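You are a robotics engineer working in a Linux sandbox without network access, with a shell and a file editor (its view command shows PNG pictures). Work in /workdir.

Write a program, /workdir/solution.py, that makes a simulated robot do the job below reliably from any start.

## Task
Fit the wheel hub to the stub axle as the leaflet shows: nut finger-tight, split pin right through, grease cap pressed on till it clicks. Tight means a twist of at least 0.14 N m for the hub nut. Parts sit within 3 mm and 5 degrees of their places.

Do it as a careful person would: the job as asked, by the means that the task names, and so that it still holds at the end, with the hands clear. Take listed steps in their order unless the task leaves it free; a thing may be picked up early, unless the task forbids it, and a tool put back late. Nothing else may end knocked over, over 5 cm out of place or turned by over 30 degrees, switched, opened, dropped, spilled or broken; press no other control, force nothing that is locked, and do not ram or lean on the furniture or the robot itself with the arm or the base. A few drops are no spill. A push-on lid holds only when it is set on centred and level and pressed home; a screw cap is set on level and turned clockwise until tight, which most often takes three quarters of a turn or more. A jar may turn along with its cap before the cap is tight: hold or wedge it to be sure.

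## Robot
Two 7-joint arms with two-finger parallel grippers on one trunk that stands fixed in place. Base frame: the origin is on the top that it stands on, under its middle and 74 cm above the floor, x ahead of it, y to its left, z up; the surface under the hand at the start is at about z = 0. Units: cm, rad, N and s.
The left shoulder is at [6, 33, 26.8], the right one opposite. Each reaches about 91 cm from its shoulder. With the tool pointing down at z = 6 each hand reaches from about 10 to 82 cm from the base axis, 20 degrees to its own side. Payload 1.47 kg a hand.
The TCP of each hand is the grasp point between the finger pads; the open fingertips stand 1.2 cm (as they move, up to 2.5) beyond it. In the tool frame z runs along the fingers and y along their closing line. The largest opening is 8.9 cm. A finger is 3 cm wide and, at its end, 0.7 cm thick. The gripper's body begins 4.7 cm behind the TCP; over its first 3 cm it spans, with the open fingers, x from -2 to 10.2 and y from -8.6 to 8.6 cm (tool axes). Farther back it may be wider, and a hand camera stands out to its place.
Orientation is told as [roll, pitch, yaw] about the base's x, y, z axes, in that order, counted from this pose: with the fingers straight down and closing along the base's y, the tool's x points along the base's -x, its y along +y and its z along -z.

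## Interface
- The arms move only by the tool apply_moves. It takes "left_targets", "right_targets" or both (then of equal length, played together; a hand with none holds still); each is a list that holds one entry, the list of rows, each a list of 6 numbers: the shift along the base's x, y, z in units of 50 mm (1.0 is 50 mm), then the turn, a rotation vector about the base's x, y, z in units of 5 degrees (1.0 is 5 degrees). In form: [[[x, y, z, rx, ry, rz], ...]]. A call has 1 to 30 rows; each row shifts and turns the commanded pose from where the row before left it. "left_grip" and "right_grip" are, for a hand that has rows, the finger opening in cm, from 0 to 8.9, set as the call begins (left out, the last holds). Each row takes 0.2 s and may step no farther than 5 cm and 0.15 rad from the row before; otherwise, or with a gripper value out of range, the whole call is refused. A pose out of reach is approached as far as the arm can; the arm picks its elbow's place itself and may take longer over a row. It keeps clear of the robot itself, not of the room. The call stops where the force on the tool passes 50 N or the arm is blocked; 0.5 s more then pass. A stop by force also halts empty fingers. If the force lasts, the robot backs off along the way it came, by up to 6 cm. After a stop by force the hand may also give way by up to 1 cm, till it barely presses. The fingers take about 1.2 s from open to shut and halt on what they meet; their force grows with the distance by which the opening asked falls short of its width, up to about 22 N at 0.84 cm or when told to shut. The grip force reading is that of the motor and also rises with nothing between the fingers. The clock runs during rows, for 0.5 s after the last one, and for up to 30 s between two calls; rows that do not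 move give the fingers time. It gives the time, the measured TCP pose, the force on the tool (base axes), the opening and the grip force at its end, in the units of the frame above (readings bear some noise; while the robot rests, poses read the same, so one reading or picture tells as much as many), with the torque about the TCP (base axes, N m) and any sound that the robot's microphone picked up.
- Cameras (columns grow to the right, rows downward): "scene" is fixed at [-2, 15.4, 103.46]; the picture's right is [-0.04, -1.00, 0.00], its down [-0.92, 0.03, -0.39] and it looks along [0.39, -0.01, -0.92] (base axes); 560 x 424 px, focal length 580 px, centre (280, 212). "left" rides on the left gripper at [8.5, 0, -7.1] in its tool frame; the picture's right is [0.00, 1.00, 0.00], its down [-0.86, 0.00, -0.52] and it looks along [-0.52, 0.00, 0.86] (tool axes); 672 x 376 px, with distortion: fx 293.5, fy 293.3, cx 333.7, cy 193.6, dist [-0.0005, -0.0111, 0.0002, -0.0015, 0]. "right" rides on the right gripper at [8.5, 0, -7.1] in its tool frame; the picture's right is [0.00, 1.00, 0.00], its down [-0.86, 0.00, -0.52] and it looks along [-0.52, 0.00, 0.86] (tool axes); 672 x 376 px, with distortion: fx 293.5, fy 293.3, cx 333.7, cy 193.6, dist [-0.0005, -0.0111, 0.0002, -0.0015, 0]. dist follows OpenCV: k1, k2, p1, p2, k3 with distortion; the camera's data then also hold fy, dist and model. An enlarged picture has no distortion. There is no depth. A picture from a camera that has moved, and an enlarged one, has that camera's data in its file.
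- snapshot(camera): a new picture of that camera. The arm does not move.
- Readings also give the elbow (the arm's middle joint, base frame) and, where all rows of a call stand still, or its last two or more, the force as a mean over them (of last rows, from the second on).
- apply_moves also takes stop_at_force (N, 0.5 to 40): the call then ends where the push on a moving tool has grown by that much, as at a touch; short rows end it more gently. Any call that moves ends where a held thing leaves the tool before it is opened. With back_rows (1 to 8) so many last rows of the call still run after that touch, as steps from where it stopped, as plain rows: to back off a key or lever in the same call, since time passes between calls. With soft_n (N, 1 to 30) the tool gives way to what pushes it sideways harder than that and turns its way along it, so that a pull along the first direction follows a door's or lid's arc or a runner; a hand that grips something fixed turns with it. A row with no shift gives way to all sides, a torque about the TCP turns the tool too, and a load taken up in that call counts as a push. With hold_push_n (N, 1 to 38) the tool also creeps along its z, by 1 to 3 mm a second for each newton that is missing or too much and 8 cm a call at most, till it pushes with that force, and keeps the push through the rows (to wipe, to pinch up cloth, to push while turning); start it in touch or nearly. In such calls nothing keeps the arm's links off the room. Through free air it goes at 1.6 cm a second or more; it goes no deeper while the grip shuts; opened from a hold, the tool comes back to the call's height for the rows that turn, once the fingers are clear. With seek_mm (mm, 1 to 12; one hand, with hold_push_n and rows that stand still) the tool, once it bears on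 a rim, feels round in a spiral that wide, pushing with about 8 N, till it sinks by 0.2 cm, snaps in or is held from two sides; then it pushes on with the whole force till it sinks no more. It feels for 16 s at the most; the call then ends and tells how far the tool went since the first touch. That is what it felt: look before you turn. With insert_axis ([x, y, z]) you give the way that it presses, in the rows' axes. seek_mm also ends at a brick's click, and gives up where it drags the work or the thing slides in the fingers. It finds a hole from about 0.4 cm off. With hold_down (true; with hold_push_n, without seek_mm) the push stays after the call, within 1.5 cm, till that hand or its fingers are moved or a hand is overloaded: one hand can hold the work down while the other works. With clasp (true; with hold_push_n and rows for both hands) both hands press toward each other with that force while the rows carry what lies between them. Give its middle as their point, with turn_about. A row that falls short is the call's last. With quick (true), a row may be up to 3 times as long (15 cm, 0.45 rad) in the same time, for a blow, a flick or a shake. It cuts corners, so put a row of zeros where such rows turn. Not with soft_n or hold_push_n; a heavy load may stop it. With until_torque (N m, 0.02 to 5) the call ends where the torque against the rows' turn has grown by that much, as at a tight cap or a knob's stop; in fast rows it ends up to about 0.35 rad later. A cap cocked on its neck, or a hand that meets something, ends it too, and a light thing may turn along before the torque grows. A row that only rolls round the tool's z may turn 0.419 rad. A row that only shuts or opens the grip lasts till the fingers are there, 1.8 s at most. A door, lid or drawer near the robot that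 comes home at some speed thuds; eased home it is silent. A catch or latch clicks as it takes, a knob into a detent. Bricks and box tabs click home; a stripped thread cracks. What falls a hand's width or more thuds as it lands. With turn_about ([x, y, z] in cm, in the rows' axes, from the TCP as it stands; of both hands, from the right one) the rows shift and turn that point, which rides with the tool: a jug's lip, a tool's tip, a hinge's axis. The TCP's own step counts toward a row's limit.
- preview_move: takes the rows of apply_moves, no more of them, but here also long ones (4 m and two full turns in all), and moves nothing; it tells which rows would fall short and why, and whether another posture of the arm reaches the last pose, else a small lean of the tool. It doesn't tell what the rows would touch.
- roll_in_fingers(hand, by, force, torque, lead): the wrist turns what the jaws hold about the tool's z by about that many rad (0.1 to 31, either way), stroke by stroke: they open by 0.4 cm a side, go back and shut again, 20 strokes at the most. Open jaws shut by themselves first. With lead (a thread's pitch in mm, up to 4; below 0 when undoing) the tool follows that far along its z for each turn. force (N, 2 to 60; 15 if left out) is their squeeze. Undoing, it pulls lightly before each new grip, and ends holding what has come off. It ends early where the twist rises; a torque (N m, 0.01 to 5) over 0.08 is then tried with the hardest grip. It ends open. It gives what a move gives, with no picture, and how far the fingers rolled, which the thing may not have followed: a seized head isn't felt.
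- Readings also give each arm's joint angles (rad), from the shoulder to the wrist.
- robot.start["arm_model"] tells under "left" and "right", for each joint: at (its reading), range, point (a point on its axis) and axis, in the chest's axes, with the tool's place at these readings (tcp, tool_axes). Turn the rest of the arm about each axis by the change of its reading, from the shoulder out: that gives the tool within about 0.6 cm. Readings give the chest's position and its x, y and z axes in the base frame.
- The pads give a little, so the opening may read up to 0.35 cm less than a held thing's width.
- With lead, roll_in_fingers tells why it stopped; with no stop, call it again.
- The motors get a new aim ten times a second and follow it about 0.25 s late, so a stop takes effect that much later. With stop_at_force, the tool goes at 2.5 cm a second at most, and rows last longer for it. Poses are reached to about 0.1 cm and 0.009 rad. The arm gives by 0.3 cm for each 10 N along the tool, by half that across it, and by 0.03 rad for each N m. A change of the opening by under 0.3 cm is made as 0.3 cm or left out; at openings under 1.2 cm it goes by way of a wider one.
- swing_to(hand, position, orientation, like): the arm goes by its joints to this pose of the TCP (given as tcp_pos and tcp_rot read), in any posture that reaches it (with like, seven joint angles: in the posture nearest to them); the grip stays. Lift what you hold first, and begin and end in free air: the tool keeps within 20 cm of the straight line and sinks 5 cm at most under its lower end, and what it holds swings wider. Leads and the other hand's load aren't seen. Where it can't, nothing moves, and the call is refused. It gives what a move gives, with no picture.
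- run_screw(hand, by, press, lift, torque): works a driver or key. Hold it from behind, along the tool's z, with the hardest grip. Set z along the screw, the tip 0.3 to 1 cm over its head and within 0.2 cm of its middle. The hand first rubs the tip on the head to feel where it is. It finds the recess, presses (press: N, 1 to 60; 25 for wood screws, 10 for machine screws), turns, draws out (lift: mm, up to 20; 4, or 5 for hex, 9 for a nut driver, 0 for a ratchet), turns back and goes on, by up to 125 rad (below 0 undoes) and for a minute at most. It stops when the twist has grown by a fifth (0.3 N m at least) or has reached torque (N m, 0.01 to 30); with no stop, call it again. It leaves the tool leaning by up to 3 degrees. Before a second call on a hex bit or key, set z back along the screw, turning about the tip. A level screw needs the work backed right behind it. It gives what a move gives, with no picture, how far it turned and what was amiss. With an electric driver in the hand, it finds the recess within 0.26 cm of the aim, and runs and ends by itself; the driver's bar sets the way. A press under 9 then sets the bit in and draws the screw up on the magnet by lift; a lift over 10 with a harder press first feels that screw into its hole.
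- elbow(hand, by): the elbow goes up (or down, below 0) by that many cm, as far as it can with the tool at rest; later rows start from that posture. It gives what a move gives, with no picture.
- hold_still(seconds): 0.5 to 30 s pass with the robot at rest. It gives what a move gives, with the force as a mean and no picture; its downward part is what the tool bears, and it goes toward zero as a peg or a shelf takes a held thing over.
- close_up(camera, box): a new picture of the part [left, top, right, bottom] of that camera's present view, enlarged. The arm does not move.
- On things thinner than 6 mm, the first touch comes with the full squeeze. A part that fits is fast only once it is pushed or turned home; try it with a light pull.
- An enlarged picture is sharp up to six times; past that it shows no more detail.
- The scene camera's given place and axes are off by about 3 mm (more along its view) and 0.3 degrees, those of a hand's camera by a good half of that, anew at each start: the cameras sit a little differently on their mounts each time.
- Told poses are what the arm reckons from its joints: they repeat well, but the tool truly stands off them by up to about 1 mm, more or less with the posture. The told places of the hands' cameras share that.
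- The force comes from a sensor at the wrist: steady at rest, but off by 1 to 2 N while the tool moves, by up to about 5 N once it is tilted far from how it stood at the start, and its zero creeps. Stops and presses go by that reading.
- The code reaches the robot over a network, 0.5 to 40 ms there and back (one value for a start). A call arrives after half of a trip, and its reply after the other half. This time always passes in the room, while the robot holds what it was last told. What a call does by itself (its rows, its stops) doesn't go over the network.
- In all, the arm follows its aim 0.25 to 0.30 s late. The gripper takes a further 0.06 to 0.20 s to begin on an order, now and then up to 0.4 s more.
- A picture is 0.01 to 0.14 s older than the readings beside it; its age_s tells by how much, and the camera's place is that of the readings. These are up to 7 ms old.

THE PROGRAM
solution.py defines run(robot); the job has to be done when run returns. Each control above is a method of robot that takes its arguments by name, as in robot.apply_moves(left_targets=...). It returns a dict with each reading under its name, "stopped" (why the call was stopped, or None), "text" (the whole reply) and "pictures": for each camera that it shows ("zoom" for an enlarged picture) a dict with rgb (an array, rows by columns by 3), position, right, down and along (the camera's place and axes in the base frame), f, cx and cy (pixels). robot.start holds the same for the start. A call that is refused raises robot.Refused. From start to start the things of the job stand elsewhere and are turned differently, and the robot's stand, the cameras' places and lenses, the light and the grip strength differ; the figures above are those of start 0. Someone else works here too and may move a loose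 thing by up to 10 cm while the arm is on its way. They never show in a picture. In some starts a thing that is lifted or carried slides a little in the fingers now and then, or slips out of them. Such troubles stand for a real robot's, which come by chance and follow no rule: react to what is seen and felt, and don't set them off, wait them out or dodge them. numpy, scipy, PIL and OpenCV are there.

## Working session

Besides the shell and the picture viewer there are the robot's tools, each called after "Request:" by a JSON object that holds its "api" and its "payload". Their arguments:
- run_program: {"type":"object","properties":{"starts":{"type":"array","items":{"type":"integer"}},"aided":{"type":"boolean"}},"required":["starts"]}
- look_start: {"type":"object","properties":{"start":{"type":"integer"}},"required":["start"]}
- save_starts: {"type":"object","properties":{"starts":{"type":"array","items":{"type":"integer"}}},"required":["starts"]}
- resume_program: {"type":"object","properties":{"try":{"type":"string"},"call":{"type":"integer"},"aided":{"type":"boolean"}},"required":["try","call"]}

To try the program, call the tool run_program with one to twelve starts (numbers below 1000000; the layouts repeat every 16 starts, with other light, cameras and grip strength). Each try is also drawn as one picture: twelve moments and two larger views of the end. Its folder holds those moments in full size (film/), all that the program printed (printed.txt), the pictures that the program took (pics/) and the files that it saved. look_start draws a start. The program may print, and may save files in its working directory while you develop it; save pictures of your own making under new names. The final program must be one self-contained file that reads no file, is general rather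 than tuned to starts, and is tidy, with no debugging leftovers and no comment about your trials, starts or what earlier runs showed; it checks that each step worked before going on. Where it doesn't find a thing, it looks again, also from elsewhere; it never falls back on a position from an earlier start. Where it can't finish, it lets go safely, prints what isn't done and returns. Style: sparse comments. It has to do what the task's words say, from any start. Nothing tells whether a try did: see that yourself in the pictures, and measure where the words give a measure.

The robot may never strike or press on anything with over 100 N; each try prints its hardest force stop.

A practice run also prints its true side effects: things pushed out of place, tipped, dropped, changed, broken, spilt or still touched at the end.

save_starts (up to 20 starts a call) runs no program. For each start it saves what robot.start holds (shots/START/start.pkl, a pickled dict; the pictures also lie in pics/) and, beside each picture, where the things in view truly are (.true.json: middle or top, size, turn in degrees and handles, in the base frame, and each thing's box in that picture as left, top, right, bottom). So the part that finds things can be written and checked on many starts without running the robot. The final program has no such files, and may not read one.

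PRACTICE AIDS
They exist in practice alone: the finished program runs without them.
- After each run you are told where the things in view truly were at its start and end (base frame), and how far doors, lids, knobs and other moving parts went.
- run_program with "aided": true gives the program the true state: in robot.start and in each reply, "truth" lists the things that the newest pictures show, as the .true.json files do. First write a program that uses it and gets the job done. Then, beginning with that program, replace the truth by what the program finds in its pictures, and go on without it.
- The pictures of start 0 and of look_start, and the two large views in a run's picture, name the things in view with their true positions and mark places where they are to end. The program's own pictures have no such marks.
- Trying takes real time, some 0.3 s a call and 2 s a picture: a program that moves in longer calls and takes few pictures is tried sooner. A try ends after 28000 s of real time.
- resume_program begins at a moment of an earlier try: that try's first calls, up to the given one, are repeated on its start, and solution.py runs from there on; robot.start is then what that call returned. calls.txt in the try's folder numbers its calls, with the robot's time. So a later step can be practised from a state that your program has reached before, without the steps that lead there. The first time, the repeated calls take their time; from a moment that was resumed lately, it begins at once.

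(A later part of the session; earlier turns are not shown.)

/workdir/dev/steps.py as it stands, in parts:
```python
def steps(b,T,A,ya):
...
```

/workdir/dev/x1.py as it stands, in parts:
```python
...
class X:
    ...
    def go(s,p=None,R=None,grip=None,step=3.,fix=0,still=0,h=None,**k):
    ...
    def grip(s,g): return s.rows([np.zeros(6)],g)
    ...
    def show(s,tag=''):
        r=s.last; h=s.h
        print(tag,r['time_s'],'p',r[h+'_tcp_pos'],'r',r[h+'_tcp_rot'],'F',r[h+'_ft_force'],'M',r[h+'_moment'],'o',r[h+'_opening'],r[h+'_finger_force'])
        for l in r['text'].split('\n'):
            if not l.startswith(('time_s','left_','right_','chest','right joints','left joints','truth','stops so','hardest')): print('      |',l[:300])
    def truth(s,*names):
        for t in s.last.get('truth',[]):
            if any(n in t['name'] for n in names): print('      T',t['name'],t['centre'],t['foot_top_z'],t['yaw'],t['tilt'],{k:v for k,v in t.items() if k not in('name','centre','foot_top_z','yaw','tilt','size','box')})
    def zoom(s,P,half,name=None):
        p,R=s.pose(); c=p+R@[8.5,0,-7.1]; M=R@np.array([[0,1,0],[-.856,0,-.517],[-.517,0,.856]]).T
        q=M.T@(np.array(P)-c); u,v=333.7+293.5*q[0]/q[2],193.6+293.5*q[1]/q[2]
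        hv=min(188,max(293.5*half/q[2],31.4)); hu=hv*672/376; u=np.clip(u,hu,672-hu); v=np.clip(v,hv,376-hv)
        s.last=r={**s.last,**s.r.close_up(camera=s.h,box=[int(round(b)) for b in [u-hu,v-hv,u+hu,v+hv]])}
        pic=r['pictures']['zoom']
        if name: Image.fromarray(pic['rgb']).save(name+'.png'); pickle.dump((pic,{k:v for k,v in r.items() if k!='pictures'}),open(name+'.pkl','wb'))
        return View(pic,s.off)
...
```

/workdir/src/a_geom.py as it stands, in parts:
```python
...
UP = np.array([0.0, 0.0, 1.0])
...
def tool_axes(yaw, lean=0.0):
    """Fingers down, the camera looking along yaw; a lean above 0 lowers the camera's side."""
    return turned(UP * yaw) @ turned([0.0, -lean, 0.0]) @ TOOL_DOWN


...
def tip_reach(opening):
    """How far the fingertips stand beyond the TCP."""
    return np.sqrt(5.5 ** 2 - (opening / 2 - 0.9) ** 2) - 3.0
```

```bash
cd /workdir && ls && cat src/a_geom.py src/b_view.py src/c_parts.py
```

```text
dev
pics
runs
shots
solution.py
src
start0
tmp
"""Fits a wheel hub to a stub axle. Units: cm, rad, N."""
from dataclasses import dataclass, field

import cv2
import numpy as np
from scipy import ndimage
from scipy.optimize import least_squares
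from scipy.spatial.transform import Rotation

PI = np.pi
UP = np.array([0.0, 0.0, 1.0])
TOOL_DOWN = np.diag([-1.0, 1.0, -1.0])


class Trouble(Exception):
    """A step did not work."""


# ---------------------------------------------------------------- geometry

def wrap(angle, period=2 * PI):
    return (angle + period / 2) % period - period / 2


def heading(angle):
    return np.array([np.cos(angle), np.sin(angle), 0.0])


def bearing(vector):
    return float(np.arctan2(vector[1], vector[0]))


def flat(vector):
    return float(np.hypot(vector[0], vector[1]))


def at_height(point, z):
    return np.array([point[0], point[1], z], float)


def turned(vector):
    return Rotation.from_rotvec(vector).as_matrix()


def turn_between(start, end):
    return Rotation.from_matrix(end @ start.T).as_rotvec()


def tool_axes(yaw, lean=0.0):
    """Fingers down, the camera looking along yaw; a lean above 0 lowers the camera's side."""
    return turned(UP * yaw) @ turned([0.0, -lean, 0.0]) @ TOOL_DOWN


def yaw_and_lean(axes):
    yaw = bearing(axes[:, 1]) - PI / 2
    return yaw, float(np.arctan2(axes[:, 2] @ heading(yaw), -axes[2, 2]))


def tip_reach(opening):
    """How far the fingertips stand beyond the TCP."""
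    return np.sqrt(5.5 ** 2 - (opening / 2 - 0.9) ** 2) - 3.0


# ---------------------------------------------------------------- pictures

class View:
    """A picture with its camera; offset is the known error of the camera's mount."""

    def __init__(self, picture, offset=np.zeros(6)):
        self.rgb = np.ascontiguousarray(picture["rgb"])
        self.told_place = np.array(picture["position"], float)
        self.told_axes = np.array([picture["right"], picture["down"], picture["along"]], float).T
        self.focal = np.array([picture["f"], picture.get("fy", picture["f"])], float)
        self.middle = np.array([picture["cx"], picture["cy"]], float) - 0.5
        self.dist = picture.get("dist", np.zeros(5))
        self.size = np.array(self.rgb.shape[1::-1])
        self.smoothed = {}
        self.correct(offset)

    def correct(self, offset):
        self.place = self.told_place + self.told_axes @ offset[:3]
        self.axes = self.told_axes @ turned(offset[3:])

    def project(self, points):
        local = (np.asarray(points, float) - self.place) @ self.axes
        depth = np.maximum(local[..., 2], 1e-3)
        x, y = local[..., 0] / depth, local[..., 1] / depth
        if np.any(self.dist):
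            k1, k2, p1, p2 = self.dist[:4]
            r2 = np.minimum(x * x + y * y, 3.0)
            gain = 1 + k1 * r2 + k2 * r2 * r2
            x, y = (x * gain + 2 * p1 * x * y + p2 * (r2 + 2 * x * x),
                    y * gain + 2 * p2 * x * y + p1 * (r2 + 2 * y * y))
        return np.stack([x, y], -1) * self.focal + self.middle

    def rays(self, pixels):
        xy = (np.asarray(pixels, float) - self.middle) / self.focal
        return np.concatenate([xy, np.ones_like(xy[..., :1])], -1) @ self.axes.T

    def onto(self, pixels, z):
        rays = self.rays(pixels)
        return self.place + rays * (z - self.place[2]) / rays[..., 2:]

    def holds(self, pixels, margin=1):
        return ((pixels >= margin) & (pixels <= self.size - 1 - margin)).all(-1)

    def scale(self, point):
        """Pixels to a cm at that point."""
        return self.focal[0] / ((np.asarray(point) - self.place) @ self.axes[:, 2])

    def sample(self, pixels, blur=0.8):
        """Colours at the pixels, on a scale that weighs dark and bright edges alike."""
        blur = round(blur, 1)
        if blur not in self.smoothed:
            self.smoothed[blur] = cv2.GaussianBlur(np.sqrt(self.rgb.astype(np.float32) + 8), (0, 0), blur)
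        grid = np.clip(pixels, -1e4, 1e4).reshape(-1, pixels.shape[-2], 2).astype(np.float32)
        values = cv2.remap(self.smoothed[blur], grid, None, cv2.INTER_LINEAR, borderMode=cv2.BORDER_REPLICATE)
        return values.reshape(pixels.shape[:-1] + (3,))


@dataclass
class Outline:
    """Points on a thing's edges in its own frame, each with the edge's direction."""
    points: np.ndarray
    tangents: np.ndarray

    def placed(self, view, origin, axes=np.eye(3)):
        """Where the points show in the picture, and the edges' normals there."""
        points = origin + self.points @ axes.T
        pixels = view.project(points)
        along = view.project(points + 0.01 * self.tangents @ axes.T) - pixels
        along /= np.linalg.norm(along, axis=-1, keepdims=True) + 1e-9
        return pixels, along[..., ::-1] * [1, -1]

    def pick(self, keep):
        return Outline(self.points[keep], self.tangents[keep])

    def __add__(self, other):
        return Outline(np.vstack([self.points, other.points]), np.vstack([self.tangents, other.tangents]))


def circles(rims, facing=0.0, count=72):
    """rims: (radius, height, side); side 1 or -1 keeps the arc towards or away from the facing."""
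    points, tangents = [], []
    for radius, z, side in rims:
        angles = np.linspace(0, 2 * PI, count, endpoint=False)
        angles = angles[side * np.cos(angles) >= 0.25 * abs(side)] + facing
        points.append(np.c_[radius * np.cos(angles), radius * np.sin(angles), np.full(len(angles), z)])
        tangents.append(np.c_[-np.sin(angles), np.cos(angles), np.zeros(len(angles))])
    return Outline(np.vstack(points), np.vstack(tangents))


def segments(ends, step=0.1):
    points, tangents = [], []
    for a, b in np.asarray(ends, float):
        length = np.linalg.norm(b - a)
        share = np.linspace(0, 1, max(2, int(length / step) + 1))[:, None]
        points.append(a + share * (b - a))
        tangents.append(np.tile((b - a) / length, (len(share), 1)))
    return Outline(np.vstack(points), np.vstack(tangents))


def contrast(view, pixels, normals, width):
    """How much like an edge each point looks, from 0 to 1; width is in pixels."""
    step = view.sample(pixels + normals * width, width * 0.6) - view.sample(pixels - normals * width, width * 0.6)
    strength = np.linalg.norm(step, axis=-1) * view.holds(pixels)
    return strength / (strength + 1.2)


def search(view, outline, origins, width, axes=np.eye(3)):
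    """The mean contrast along the outline for each of the origins."""
    origins = np.asarray(origins, float)
    normals = outline.placed(view, origins.mean(0), axes)[1]
    pixels = view.project(origins[:, None] + outline.points @ axes.T)
    return contrast(view, pixels, normals, max(0.8, width * view.scale(origins.mean(0)))).mean(1)


def lattice(centre, span, step, first=(1, 0, 0), second=(0, 1, 0)):
    a, b = np.meshgrid(*(np.arange(-s, s + step / 2, step) for s in np.broadcast_to(span, 2)))
    return centre + np.outer(a, first) + np.outer(b, second)


def edges_near(view, pixels, normals, reach):
    """For each point the edge nearest to it along its normal, and that edge's weight."""
    offsets = np.arange(-np.ceil(2 * reach) - 1.5, np.ceil(2 * reach) + 1.75, 0.5)
    line = pixels[:, None] + normals[:, None] * offsets[:, None]
    beside = normals[:, None, ::-1] * [1.5, -1.5]
    colours = (view.sample(line - beside) + view.sample(line) + view.sample(line + beside)) / 3
    slope = np.linalg.norm(colours[:, 2:] - colours[:, :-2], axis=-1)
    left, middle, right = slope[:, :-2], slope[:, 1:-1], slope[:, 2:]
    offsets = offsets[2:-2]
    worth = ((middle >= left) & (middle > right)) * middle / (middle + 0.5) * np.exp(-0.5 * (offsets / reach) ** 2)
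    best = worth.argmax(1)
    left, middle, right = (v[np.arange(len(best)), best] for v in (left, middle, right))
    shift = offsets[best] + 0.25 * (left - right) / np.minimum(left - 2 * middle + right, -1e-6)
    weight = np.clip((middle - 0.07) / 0.3, 0, 1) * (worth.max(1) > 0) * view.holds(pixels, 3)
    return pixels + normals * np.where(weight > 0, shift, 0)[:, None], weight


def fit(view, outline, pose, spread, reaches=(0.12, 0.06, 0.03, 0.02)):
    """Fits pose(values) -> (origin, axes) to the picture's edges; spread is how far each value may stray from 0.

    Gives the values and the share of the outline that lies on an edge."""
    values = np.zeros(len(spread))
    for reach in reaches:
        scale = view.scale(pose(values)[0])
        reach = max(reach * scale, 1.0)
        pixels, normals = outline.placed(view, *pose(values))
        found, weight = edges_near(view, pixels, normals, reach)

        def misses(v):
            origin, axes = pose(v)
            return ((view.project(origin + outline.points @ axes.T) - found) * normals).sum(1) / (0.5 * reach)

        for _ in range(4):
            miss = misses(values)
            slopes = np.array([(misses(values + d) - miss) / 1e-4 for d in np.eye(len(values)) * 1e-4]).T
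            trust = 0.15 * weight / (1 + miss ** 2)
            normal = slopes.T @ (slopes * trust[:, None]) + np.diag(1 / np.square(spread))
            values = values - np.linalg.solve(normal, slopes.T @ (trust * miss) + values / np.square(spread))
    return values, float(np.mean(weight * (np.abs(misses(values)) < 2)))


# ---------------------------------------------------------------- the parts

@dataclass
class Kind:
    name: str
    radius: float
    height: float
    rims: list
    width: float
    tips: float
    seat: float


def bevelled(inner, outer, z):
    """The edges of a flat ring-shaped face with bevels on both sides."""
    return [(inner, z, 0), (outer, z, 0), (inner - 0.05, z - 0.05, -1), (outer + 0.045, z - 0.045, 1)]


SEAL = Kind("grease seal", 2.8, 0.7, bevelled(2.2, 2.75, 0.7) + [(2.8, 0.03, 1), (2.14, 0.03, -1)], 5.6, 0.2, 4.2)
LARGE = Kind("large bearing", 2.45, 1.5, bevelled(1.42, 2.02, 1.5) + [(1.67, 1.5, 0)], 4.9, 0.12, 5.0)
SPACER = Kind("bearing spacer", 1.72, 2.3, bevelled(1.43, 1.67, 2.3) + [(1.71, 0.03, 1)], 3.4, 0.9, 6.5)
HUB = Kind("wheel hub", 5.8, 5.4, [(2.06, 5.4, 0), (2.49, 5.4, 0), (2.58, 5.3, 1), (5.68, 3.15, 0)], 5.16, 3.6, 4.8)
SMALL = Kind("small bearing", 2.05, 1.4, bevelled(1.02, 1.94, 1.4) + [(1.56, 1.4, 0)], 4.0, 0.8, 8.6)
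WASHER = Kind("thrust washer", 1.8, 0.5, bevelled(0.9, 1.75, 0.5), 3.6, 0.08, 10.0)
NUT = Kind("hub nut", 1.4, 1.0, [(0.83, 1.0, 0)], 2.4, 0.25, 10.5)
LOCK = Kind("nut lock", 1.66, 1.7, [(0.88, 0.87, 0), (1.59, 0.87, 0), (1.65, 0.03, 1)], 3.3, 0.15, 10.9)
RING = Kind("centring ring", 2.95, 1.0, bevelled(2.68, 2.9, 1.0) + [(2.95, 0.03, 1)], 5.9, 0.2, 8.0)
CAP = Kind("grease cap", 2.8, 3.9, [(2.08, 3.9, 0), (2.4, 3.56, 1), (2.78, 0.85, 1)], 4.8, 1.8, 9.4)

AXLE_TOP = 13.1
AXLE_RIMS = [(0.7, AXLE_TOP, 0), (2.03, 5.0, 1)]


def locate(view, rims, guess, span=1.2):
    """The foot of an upright round thing near the guess, and how well it fits."""
    facing = bearing(view.place - guess)
    coarse = circles(rims, facing, 36)
    for reach, step in ((span, 0.12), (0.15, 0.04)):
        origins = lattice(guess, reach, step)
        guess = origins[search(view, coarse, origins, step * 0.6).argmax()]
    shift, quality = fit(view, circles(rims, facing), lambda v: (guess + v, np.eye(3)), [1, 1, 0.03], (0.05, 0.03, 0.02))
    return guess + shift, quality
```

```bash
cd /workdir && cat dev/x1.py dev/steps.py dev/s6.py dev/e5.py; ls runs; tail -5 runs/010_start6/calls.txt
```

```text
import pickle
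from PIL import Image
BASE={'left':np.array([6,33.,0]),'right':np.array([6,-33.,0])}
class X:
    def __init__(s,robot,h):
        s.r=robot; s.last=robot.start; s.h=h; s.off=np.zeros(6); s.n=0
    def pose(s,h=None):
        h=h or s.h
        return np.array(s.last[h+'_tcp_pos']),Rotation.from_euler('xyz',s.last[h+'_tcp_rot']).as_matrix()@TOOL_DOWN
    def rows(s,rows,grip=None,h=None,**k):
        h=h or s.h
        a={h+'_targets':[[list(map(float,r)) for r in rows]]}
        if grip is not None: a[h+'_grip']=float(grip)
        s.last=s.r.apply_moves(**a,**k); return s.last
    def go(s,p=None,R=None,grip=None,step=3.,fix=0,still=0,h=None,**k):
        p0,Ra=s.pose(h)
        d=np.zeros(3) if p is None else np.array(p)-p0
        w=np.zeros(3) if R is None else turn_between(Ra,R)
        n=int(max(1,np.ceil(np.linalg.norm(d)/step),np.ceil(np.linalg.norm(w)/.14)))
        rows=[np.r_[d/5/n,w/np.radians(5)/n]]*n+[np.zeros(6)]*still
        while rows:
            r=s.rows(rows[:30],grip,h=h,**k); rows=rows[30:]
            if r['stopped']: return r
        for i in range(fix):
            p0,Ra=s.pose(h)
            if np.linalg.norm(p0-p)<.025 and (R is None or np.linalg.norm(turn_between(Ra,R))<.004): break
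            r=s.go(p,R,h=h)
        return r
    def rel(s,d,**k): return s.go(s.pose()[0]+np.array(d),**k)
    def grip(s,g): return s.rows([np.zeros(6)],g)
    def ideal(s,p,R):
        h=s.h; yaw,lean=yaw_and_lean(R); w=p-24.7*R[:,2]-BASE[h]; az=bearing(w); r=flat(w)-7.6; z=w[2]-26.8
        a,b=np.hypot(29.3,5.25),np.hypot(34.25,7.75); d=min(np.hypot(r,z),a+b-.1)
        q2=np.arctan2(r,z)-np.arccos((a*a+d*d-b*b)/(2*a*d))-np.arctan2(5.25,29.3)
        q4=np.arccos((a*a+b*b-d*d)/(2*a*b))-np.arctan2(5.25,29.3)-np.arctan2(7.75,34.25)
        q=np.array([az,q2,0,np.pi-q4,0,q4-q2,wrap(az-yaw-np.pi)])
        return q*([-1,1,-1,1,-1,1,-1] if h=='left' else 1)
    def swing(s,p,R,fix=1):
        q=s.ideal(np.array(p,float),R); t=s.last['time_s']
        s.last=s.r.swing_to(hand=s.h,position=list(map(float,p)),orientation=list(map(float,Rotation.from_matrix(R@TOOL_DOWN).as_euler('xyz'))),like=list(map(float,q)))
        print('   swing',round(s.last['time_s']-t,1),'s err',np.round(s.pose()[0]-p,2),np.round(np.array(s.last[s.h+'_joint angles'])-q,2).tolist())
        if fix: s.go(p,R,fix=fix-1)
    def show(s,tag=''):
        r=s.last; h=s.h
        print(tag,r['time_s'],'p',r[h+'_tcp_pos'],'r',r[h+'_tcp_rot'],'F',r[h+'_ft_force'],'M',r[h+'_moment'],'o',r[h+'_opening'],r[h+'_finger_force'])
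        for l in r['text'].split('\n'):
            if not l.startswith(('time_s','left_','right_','chest','right joints','left joints','truth','stops so','hardest')): print('      |',l[:300])
    def truth(s,*names):
        for t in s.last.get('truth',[]):
            if any(n in t['name'] for n in names): print('      T',t['name'],t['centre'],t['foot_top_z'],t['yaw'],t['tilt'],{k:v for k,v in t.items() if k not in('name','centre','foot_top_z','yaw','tilt','size','box')})
    def zoom(s,P,half,name=None):
        p,R=s.pose(); c=p+R@[8.5,0,-7.1]; M=R@np.array([[0,1,0],[-.856,0,-.517],[-.517,0,.856]]).T
        q=M.T@(np.array(P)-c); u,v=333.7+293.5*q[0]/q[2],193.6+293.5*q[1]/q[2]
        hv=min(188,max(293.5*half/q[2],31.4)); hu=hv*672/376; u=np.clip(u,hu,672-hu); v=np.clip(v,hv,376-hv)
        s.last=r={**s.last,**s.r.close_up(camera=s.h,box=[int(round(b)) for b in [u-hu,v-hv,u+hu,v+hv]])}
        pic=r['pictures']['zoom']
        if name: Image.fromarray(pic['rgb']).save(name+'.png'); pickle.dump((pic,{k:v for k,v in r.items() if k!='pictures'}),open(name+'.pkl','wb'))
        return View(pic,s.off)
def calibrate(views,A):
    x=np.r_[np.zeros(6),A[:2],0]
    obs=[]
    for v in views:
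        P,q=locate(v,AXLE_RIMS,A); o=circles(AXLE_RIMS,bearing(v.place-P)); px,n=o.placed(v,P); f,w=edges_near(v,px,n,2.5)
        obs.append((v,o,f,n,w)); print('   axle',np.round(P,3),round(q,2))
    def res(x):
        out=[x[:3]/.15,x[3:6]/.003,x[8:]/.07]
        for v,o,f,n,w in obs:
            v.correct(x[:6]); out.append(((v.project(o.points+x[6:])-f)*n).sum(1)*w/v.scale(x[6:]+[0,0,9])/.03*.3)
        return np.concatenate(out)
    x=least_squares(res,x,loss='soft_l1',f_scale=1,x_scale=[.1]*3+[.003]*3+[.1]*3).x; res(x)
    for v in views: print('   after',np.round(locate(v,AXLE_RIMS,x[6:],.2)[0]-x[6:],3))
    print('cal',np.round(x,4)); return x[:6],x[6:]

def steps(b,T,A,ya):
    h=b.h
    def pick(K,name,z0=0,yaw=None,g=0):
        P=at_height(T[name]['centre'],z0); yaw=bearing(P-BASE[h])+PI if yaw is None else yaw; R=tool_axes(yaw)
        b.swing(at_height(P,20),R,fix=0); b.go(at_height(P,z0+K.height+7),R,grip=min(8.9,K.width+1.4))
        P,q=locate(b.zoom(P+UP*K.height,K.radius+.8,K.name[:6]+'_look'),K.rims,P); print(name,np.round(P,3),round(q,2),T[name]['centre'])
        G=P+UP*(K.tips+tip_reach(K.width))
        b.go(G+UP*1,R); b.go(G,R,fix=2)
        b.grip(g); b.show('gripped'); p,R=b.pose(); rel=R.T@(P-p)
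        b.zoom(P+UP*K.height,K.radius+.8,K.name[:6]+'_grip')
        b.go(at_height(P,19))
        return rel
    def put(K,name,rel,lowest,release=True):
        R=tool_axes(ya); 
        b.swing(at_height(A,21)-R@rel*[1,1,0],R,fix=0)
        b.go(at_height(A,13.6)-R@rel,R,fix=3); b.show('over'); print('    err',np.round(b.pose()[0]+b.pose()[1]@rel-A,3))
        b.zoom(A+UP*(13.6+K.height*.6),K.radius+.8,K.name[:6]+'_over'); b.truth(name)
        b.go(at_height(A,lowest)-R@rel,R,step=.4,stop_at_force=6); b.show('down'); print('    foot',np.round(b.pose()[0]+b.pose()[1]@rel-A,3))
        if not release: return
        b.grip(min(8.9,K.width+.9)); b.go(at_height(A,19),R); 
        b.zoom(A+UP*(K.seat+K.height),K.radius+1,K.name[:6]+'_put'); b.truth(name)
    return pick,put
T={n:dict(centre=c,yaw=y) for n,c,y in [('brown grease seal',[16.4,-1.2,.4],0),('slotted nut lock',[35.4,-38.2,.9],5),('split pin',[69.6,-24.6,1.5],-39),('orange centring ring',[58,-26.3,.5],0),('hub nut',[36.7,-25.7,.5],-160),('grease cap',[48.8,-13.5,1.9],0)]}
A=np.array([36.88,-15.433,0]); OFF=np.array([-.015,-.0986,-.141,-2e-4,1.1e-3,-7e-4]); ya=np.radians(130)
def run(robot):
    h='right'; b=X(robot,h); b.off=OFF
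    pick,put=steps(b,T,A,ya)
    name='hub nut'
    rel=pick(NUT,name,0,np.radians(110)); put(NUT,name,rel,11,False)
    b.zoom(A+UP*13,2.5,'nut0'); b.truth('hub nut')
    for i in range(6):
        b.last=robot.roll_in_fingers(hand=h,by=31 if i else 6.28,force=15,torque=.2,lead=1.5); b.show('roll'); b.zoom(A+UP*12,2.5,f'nut{i+1}'); b.truth('hub nut')
        if 'twist' in b.last['text'] and i>2: break
002_start14
003_start0
007_start13
008_start6
009_start6
010_start6
158 219.5 s close_up
159 231.2 s roll_in_fingers
160 231.2 s close_up
161 243.2 s roll_in_fingers
162 243.2 s close_up
```

Request:
{"api": "resume_program", "payload": {"try": "010_start6", "call": 134, "aided": true}}

```text
start 6: the program ran to its end; ended at 242 s after 30 calls; force stops 0; side effects: none; picture: runs/011_start6/film.png
truly, at the start (base frame, cm): brown grease seal middle [17.1, -1.2, 0.4], turned 71.0 degrees; large taper bearing middle [44.1, -20.9, 0.8], turned -22.0 degrees; black bearing spacer middle [25.9, -20.8, 1.1], turned 67.0 degrees; wheel hub middle [30.1, -6.7, 2.7], turned -142.0 degrees; small taper bearing middle [37.8, 0.9, 0.7], turned 130.0 degrees; thrust washer middle [64.8, -20.6, 1.5], turned -39.0 degrees; slotted nut lock middle [35.4, -38.2, 0.9], turned 5.0 degrees; split pin middle [69.6, -24.6, 1.5], turned -39.0 degrees; orange centring ring middle [58.0, -26.3, 0.5], turned -162.0 degrees; hub nut middle [36.7, -25.7, 0.5], turned -160.0 degrees; grease cap middle [48.8, -13.5, 1.9], turned -60.0 degrees; leaflet middle [54.7, 10.0, 13.3], turned -50.0 degrees; ribbed parts rest middle [67.4, -22.7, 0.7], turned -39.0 degrees
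truly, at the end (base frame, cm): brown grease seal middle [16.4, -1.2, 0.4], turned 78.0 degrees; large taper bearing middle [36.8, -15.5, 5.8], turned 154.0 degrees; wheel hub middle [36.8, -15.5, 7.8], turned 130.0 degrees; small taper bearing middle [36.8, -15.5, 9.5], turned 33.0 degrees; thrust washer middle [36.8, -15.5, 10.4], turned -142.0 degrees; slotted nut lock middle [35.4, -38.2, 0.9], turned 5.0 degrees; split pin middle [69.6, -24.6, 1.5], turned -39.0 degrees; orange centring ring middle [58.0, -26.3, 0.5], turned -162.0 degrees; hub nut middle [36.8, -15.6, 12.1], turned 159.0 degrees; grease cap middle [48.8, -13.5, 1.9], turned -60.0 degrees; leaflet middle [54.7, 10.0, 13.3], turned -50.0 degrees; ribbed parts rest middle [67.4, -22.7, 0.7], turned -39.0 degrees
6844e+01 -2.5526e+01 -1.0000e-03] 1.0 [36.7, -25.7, 0.5]
gripped 171.3 p [36.79, -25.56, 2.7] r [-0.004, 0.009, 1.92] F [0.0, -0.6, -0.1] M [0.11, -0.01, 0.02] o 2.4 28.2
   swing 1.2 s err [-0.03  0.05  0.  ] [-0.02, 0.0, 0.02, -0.0, 0.01, 0.0, -0.0]
over 177.7 p [36.84, -15.5, 16.3] r [-0.005, 0.0, 2.274] F [-0.1, -0.1, -0.7] M [0.01, 0.01, 0.0] o 2.4 27.6
    err [-1.50e-02  4.00e-03  1.36e+01]
      T hub nut [36.9, -15.5, 14.1] [13.6, 14.6] -139.0 0 {}
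down 179.2 p [36.79, -15.51, 15.49] r [-0.005, 0.002, 2.274] F [0.2, -0.6, -0.8] M [0.09, 0.05, 0.01] o 2.4 28.3
      | stopped in row 4 (right hand): the force on the tool changed by as much as was asked; the commanded pose now lies on the row's line, as far along as the tool got
    foot [-6.200e-02 -1.000e-02  1.279e+01]
      T hub nut [36.8, -15.6, 13.3] [12.8, 13.8] -140.0 0 {}
roll 198.5 p [36.81, -15.63, 15.29] r [-0.002, 0.0, -1.916] F [-0.7, 0.0, 0.8] M [0.11, -0.05, 0.18] o 1.56 27.5
      | fingers rolled: 1.047
      | strokes: 1
      | stopped: the grip shut on nothing
      T hub nut [36.8, -15.6, 12.1] [11.6, 12.6] 159.0 0 {}
roll 209.9 p [36.83, -15.62, 15.32] r [-0.008, 0.002, -1.913] F [0.3, -0.5, -0.5] M [0.08, 0.05, 0.01] o 2.52 0.0
      | fingers rolled: 0.0
      | strokes: 2
      | stopped: the twist at the wrist rose to the torque asked for
      T hub nut [36.8, -15.6, 12.1] [11.6, 12.6] 159.0 0 {}
roll 235.1 p [36.84, -15.6, 15.72] r [-0.005, 0.0, -2.073] F [0.1, -0.4, 0.0] M [0.06, 0.03, 0.0] o 2.48 0.1
      | fingers rolled: 0.017
      | strokes: 3
      | stopped: the twist at the wrist rose to the torque asked for
      T hub nut [36.8, -15.6, 12.1] [11.6, 12.6] 159.0 0 {}
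roll 238.0 p [36.84, -15.6, 15.72] r [-0.005, 0.0, -2.073] F [0.3, -0.4, 0.0] M [0.08, 0.05, 0.0] o 0.0 23.1
      | fingers rolled: 0.0
      | strokes: 0
      | stopped: the jaws are shut, and hold nothing
      T hub nut [36.8, -15.6, 12.1] [11.6, 12.6] 159.0 0 {}
roll 240.2 p [36.84, -15.6, 15.72] r [-0.005, 0.0, -2.073] F [0.3, -0.6, -0.1] M [0.09, 0.06, 0.0] o 0.0 22.5
      | fingers rolled: 0.0
      | strokes: 0
      | stopped: the jaws are shut, and hold nothing
      T hub nut [36.8, -15.6, 12.1] [11.6, 12.6] 159.0 0 {}
roll 242.4 p [36.84, -15.6, 15.72] r [-0.005, 0.0, -2.073] F [0.2, -0.4, -0.1] M [0.07, 0.04, 0.0] o 0.0 22.5
      | fingers rolled: 0.0
      | strokes: 0
      | stopped: the jaws are shut, and hold nothing
      T hub nut [36.8, -15.6, 12.1] [11.6, 12.6] 159.0 0 {}
```

```bash
cd /workdir && ls runs/011_start6 runs/011_start6/pics | head -40; cat dev/mont.py; cd runs/011_start6; python3 /workdir/dev/mont.py m 2 "hub nu_grip.png" "hub nu_over.png" nut0.png nut1.png nut2.png nut4.png
```

```text
runs/011_start6:
calls.txt
film
film.png
hub nu_grip.pkl
hub nu_grip.png
hub nu_look.pkl
hub nu_look.png
hub nu_over.pkl
hub nu_over.png
nut0.pkl
nut0.png
nut1.pkl
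nut1.png
nut2.pkl
nut2.png
nut3.pkl
nut3.png
nut4.pkl
nut4.png
nut5.pkl
nut5.png
nut6.pkl
nut6.png
pics
printed.txt
solution.py

runs/011_start6/pics:
159_zoom.json
159_zoom.png
163_zoom.json
163_zoom.png
169_zoom.json
169_zoom.png
177_zoom.json
177_zoom.png
179_zoom.json
179_zoom.png
182_zoom.json
import sys
from PIL import Image, ImageDraw
out=sys.argv[1]; n=int(sys.argv[2]); fs=sys.argv[3:]
sc=1.0
if '@' in out: out,sc=out.split('@'); sc=float(sc)
ims=[Image.open(f).convert('RGB') for f in fs]
if sc!=1: ims=[i.resize((int(i.width*sc),int(i.height*sc)),Image.LANCZOS) for i in ims]
w=max(i.width for i in ims); h=max(i.height for i in ims)
W=Image.new('RGB',(w*n,h*((len(ims)+n-1)//n)))
for k,(i,f) in enumerate(zip(ims,fs)):
    ImageDraw.Draw(i).text((2,2),f.split('/')[-1][:-4],fill=(255,255,0))
    W.paste(i,((k%n)*w,(k//n)*h))
W.save('/workdir/tmp/'+out+'.png')
```

View /workdir/tmp/m.png

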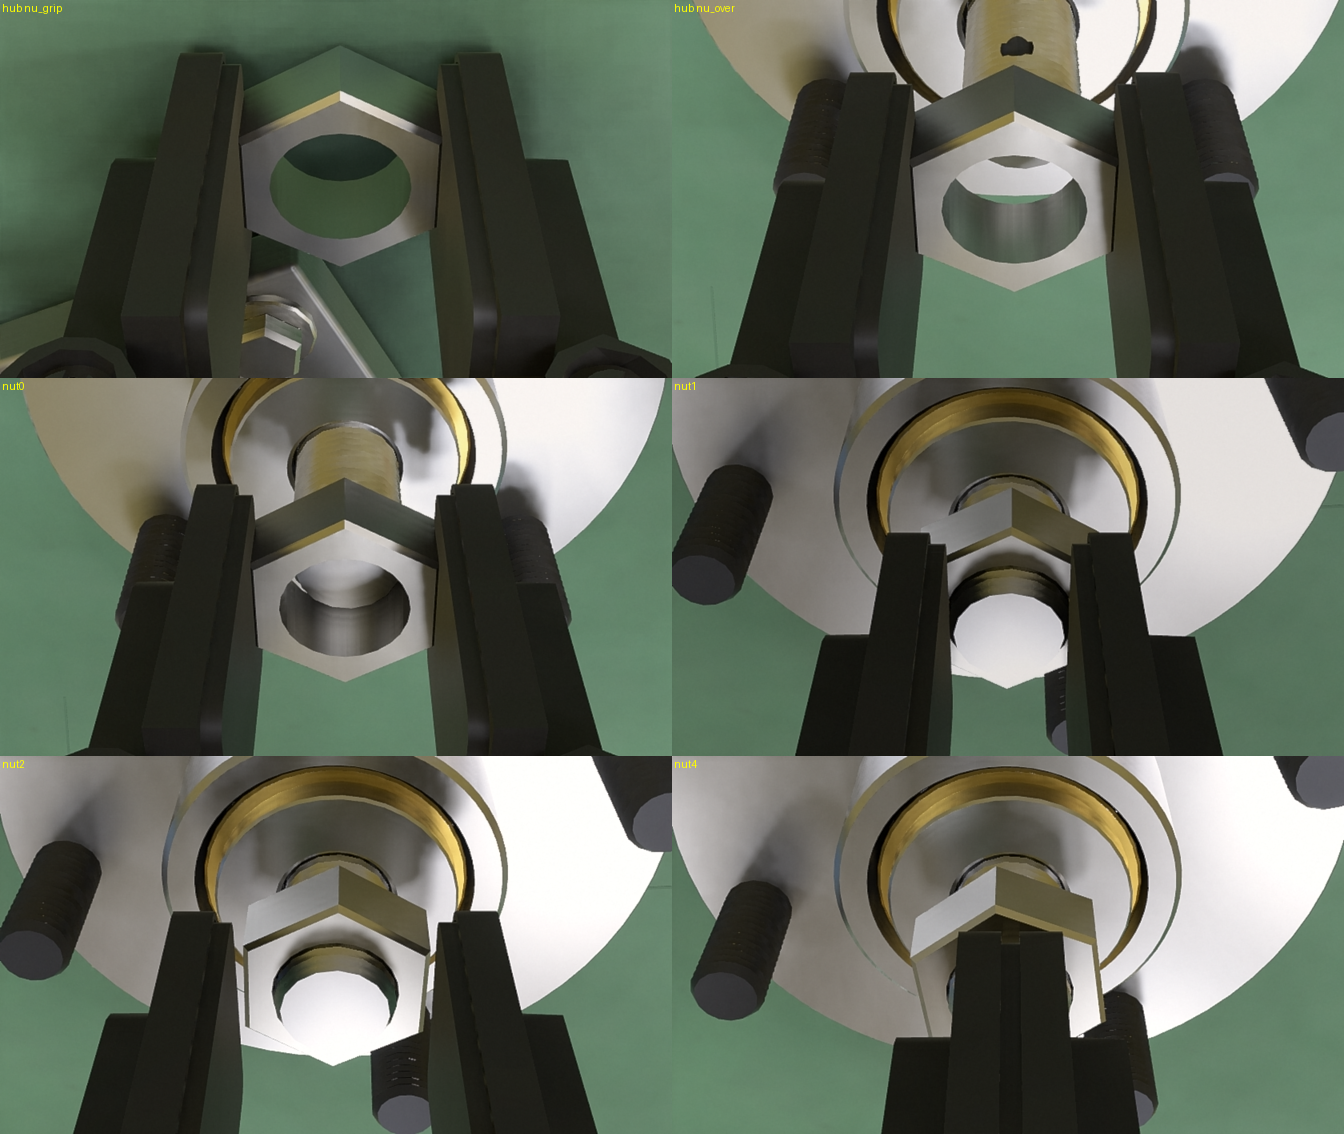

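```bash
cd /workdir && tail -32 runs/011_start6/calls.txt; head -c 600 runs/011_start6/printed.txt
cat > dev/e6.py <<'E'
def run(robot):
    h='right'; b=X(robot,h); b.off=OFF
    R=tool_axes(ya)
    b.grip(3.3); b.zoom(A+UP*12,2.5,'nut0'); b.truth('hub nut')
    b.go(A+UP*(11.7+tip_reach(2.4)),R,fix=2); b.show('at nut')
    for i in range(4):
        b.last=robot.roll_in_fingers(hand=h,by=31 if i else 6.28,force=15,torque=.2,lead=1.5); b.show('roll'); b.zoom(A+UP*12,2.5,f'nut{i+1}'); b.truth('hub nut')
        if 'twist' in b.last['text'] and i>0: break
E
cat > mk.sh <<'E'
#!/bin/bash
cd /workdir; cat src/a_geom.py src/b_view.py src/c_parts.py dev/x1.py dev/steps.py dev/s6.py "$@" > solution.py
E
chmod +x mk.sh; ./mk.sh dev/e6.py
```

```text
133 163.7 s apply_moves
134 163.7 s close_up
135 164.9 s swing_to
136 166.5 s apply_moves
137 166.5 s close_up
138 167.6 s apply_moves
139 168.4 s apply_moves
140 169.2 s apply_moves
141 169.9 s apply_moves
142 171.3 s apply_moves
143 171.3 s close_up
144 173.2 s apply_moves
145 174.4 s swing_to
146 175.4 s apply_moves
147 176.2 s apply_moves
148 176.9 s apply_moves
149 177.7 s apply_moves
150 177.7 s close_up
151 179.2 s apply_moves
152 179.2 s close_up
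153 198.5 s roll_in_fingers
154 198.5 s close_up
155 209.9 s roll_in_fingers
156 209.9 s close_up
157 235.1 s roll_in_fingers
158 235.2 s close_up
159 238.0 s roll_in_fingers
160 238.0 s close_up
161 240.2 s roll_in_fingers
162 240.2 s close_up
163 242.4 s roll_in_fingers
164 242.4 s close_up
   swing 1.2 s err [-0.03 -0.05  0.02] [-0.01, -0.0, 0.01, 0.0, 0.0, 0.0, -0.0]
hub nut [ 3.6844e+01 -2.5526e+01 -1.0000e-03] 1.0 [36.7, -25.7, 0.5]
gripped 171.3 p [36.79, -25.56, 2.7] r [-0.004, 0.009, 1.92] F [0.0, -0.6, -0.1] M [0.11, -0.01, 0.02] o 2.4 28.2
   swing 1.2 s err [-0.03  0.05  0.  ] [-0.02, 0.0, 0.02, -0.0, 0.01, 0.0, -0.0]
over 177.7 p [36.84, -15.5, 16.3] r [-0.005, 0.0, 2.274] F [-0.1, -0.1, -0.7] M [0.01, 0.01, 0.0] o 2.4 27.6
    err [-1.50e-02  4.00e-03  1.36e+01]
      T hub nut [36.9, -15.5, 14.1] [13.6, 14.6] -139.0 0 {}
down 179.2 p [36.79, -15.51, 15.49] r [-0.005,
```

Request:
{"api": "resume_program", "payload": {"try": "011_start6", "call": 151, "aided": true}}

```text
start 6: the program ran to its end; ended at 372 s after 13 calls; force stops 0; side effects: none; picture: runs/012_start6/film.png
truly, at the start (base frame, cm): brown grease seal middle [17.1, -1.2, 0.4], turned 71.0 degrees; large taper bearing middle [44.1, -20.9, 0.8], turned -22.0 degrees; black bearing spacer middle [25.9, -20.8, 1.1], turned 67.0 degrees; wheel hub middle [30.1, -6.7, 2.7], turned -142.0 degrees; small taper bearing middle [37.8, 0.9, 0.7], turned 130.0 degrees; thrust washer middle [64.8, -20.6, 1.5], turned -39.0 degrees; slotted nut lock middle [35.4, -38.2, 0.9], turned 5.0 degrees; split pin middle [69.6, -24.6, 1.5], turned -39.0 degrees; orange centring ring middle [58.0, -26.3, 0.5], turned -162.0 degrees; hub nut middle [36.7, -25.7, 0.5],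 turned -160.0 degrees; grease cap middle [48.8, -13.5, 1.9], turned -60.0 degrees; leaflet middle [54.7, 10.0, 13.3], turned -50.0 degrees; ribbed parts rest middle [67.4, -22.7, 0.7], turned -39.0 degrees
truly, at the end (base frame, cm): brown grease seal middle [16.4, -1.2, 0.4], turned 78.0 degrees; wheel hub middle [36.8, -15.5, 7.8], turned 129.0 degrees; small taper bearing middle [36.8, -15.5, 9.5], turned 155.0 degrees; thrust washer middle [36.8, -15.6, 10.4], turned -35.0 degrees; slotted nut lock middle [35.4, -38.2, 0.9], turned 5.0 degrees; orange centring ring middle [58.0, -26.3, 0.5], turned -162.0 degrees; hub nut middle [36.8, -15.6, 11.2], turned 163.0 degrees; grease cap middle [48.8, -13.5, 1.9], turned -60.0 degrees; leaflet middle [54.7, 10.0, 13.3], turned -50.0 degrees; ribbed parts rest middle [67.4, -22.7, 0.7], turned -39.0 degrees
      T hub nut [36.8, -15.6, 12.1] [11.6, 12.6] -143.0 0 {}
at nut 182.8 p [36.92, -15.42, 14.22] r [-0.005, 0.002, 2.274] F [0.0, -0.3, -0.4] M [0.04, 0.01, 0.01] o 3.32 0.0
roll 211.1 p [36.8, -15.62, 14.09] r [-0.009, -0.007, 2.279] F [-0.2, 0.0, -0.4] M [0.0, -0.03, 0.0] o 3.72 0.1
      | fingers rolled: 6.283
      | strokes: 3
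      T hub nut [36.8, -15.6, 12.0] [11.5, 12.5] -139.0 0 {}
roll 276.1 p [36.83, -15.65, 13.34] r [0.007, -0.017, 0.161] F [0.3, -0.5, -0.6] M [0.08, 0.06, 0.01] o 3.72 0.0
      | fingers rolled: 17.802
      | strokes: 7
      T hub nut [36.8, -15.6, 11.6] [11.1, 12.1] -81.0 0 {}
roll 354.9 p [36.79, -15.6, 13.32] r [0.0, 0.017, 2.799] F [0.3, -0.3, -0.1] M [0.06, 0.06, 0.02] o 3.64 0.1
      | fingers rolled: 11.135
      | strokes: 7
      T hub nut [36.8, -15.6, 11.3] [10.8, 11.8] -49.0 0 {}
roll 371.7 p [36.85, -15.63, 13.32] r [-0.016, 0.0, 1.286] F [0.8, -0.2, -0.1] M [0.05, 0.14, 0.01] o 3.64 0.1
      | fingers rolled: 1.833
      | strokes: 3
      | stopped: the twist at the wrist rose to the torque asked for
      T hub nut [36.8, -15.6, 11.2] [10.7, 11.7] 163.0 0 {}
```

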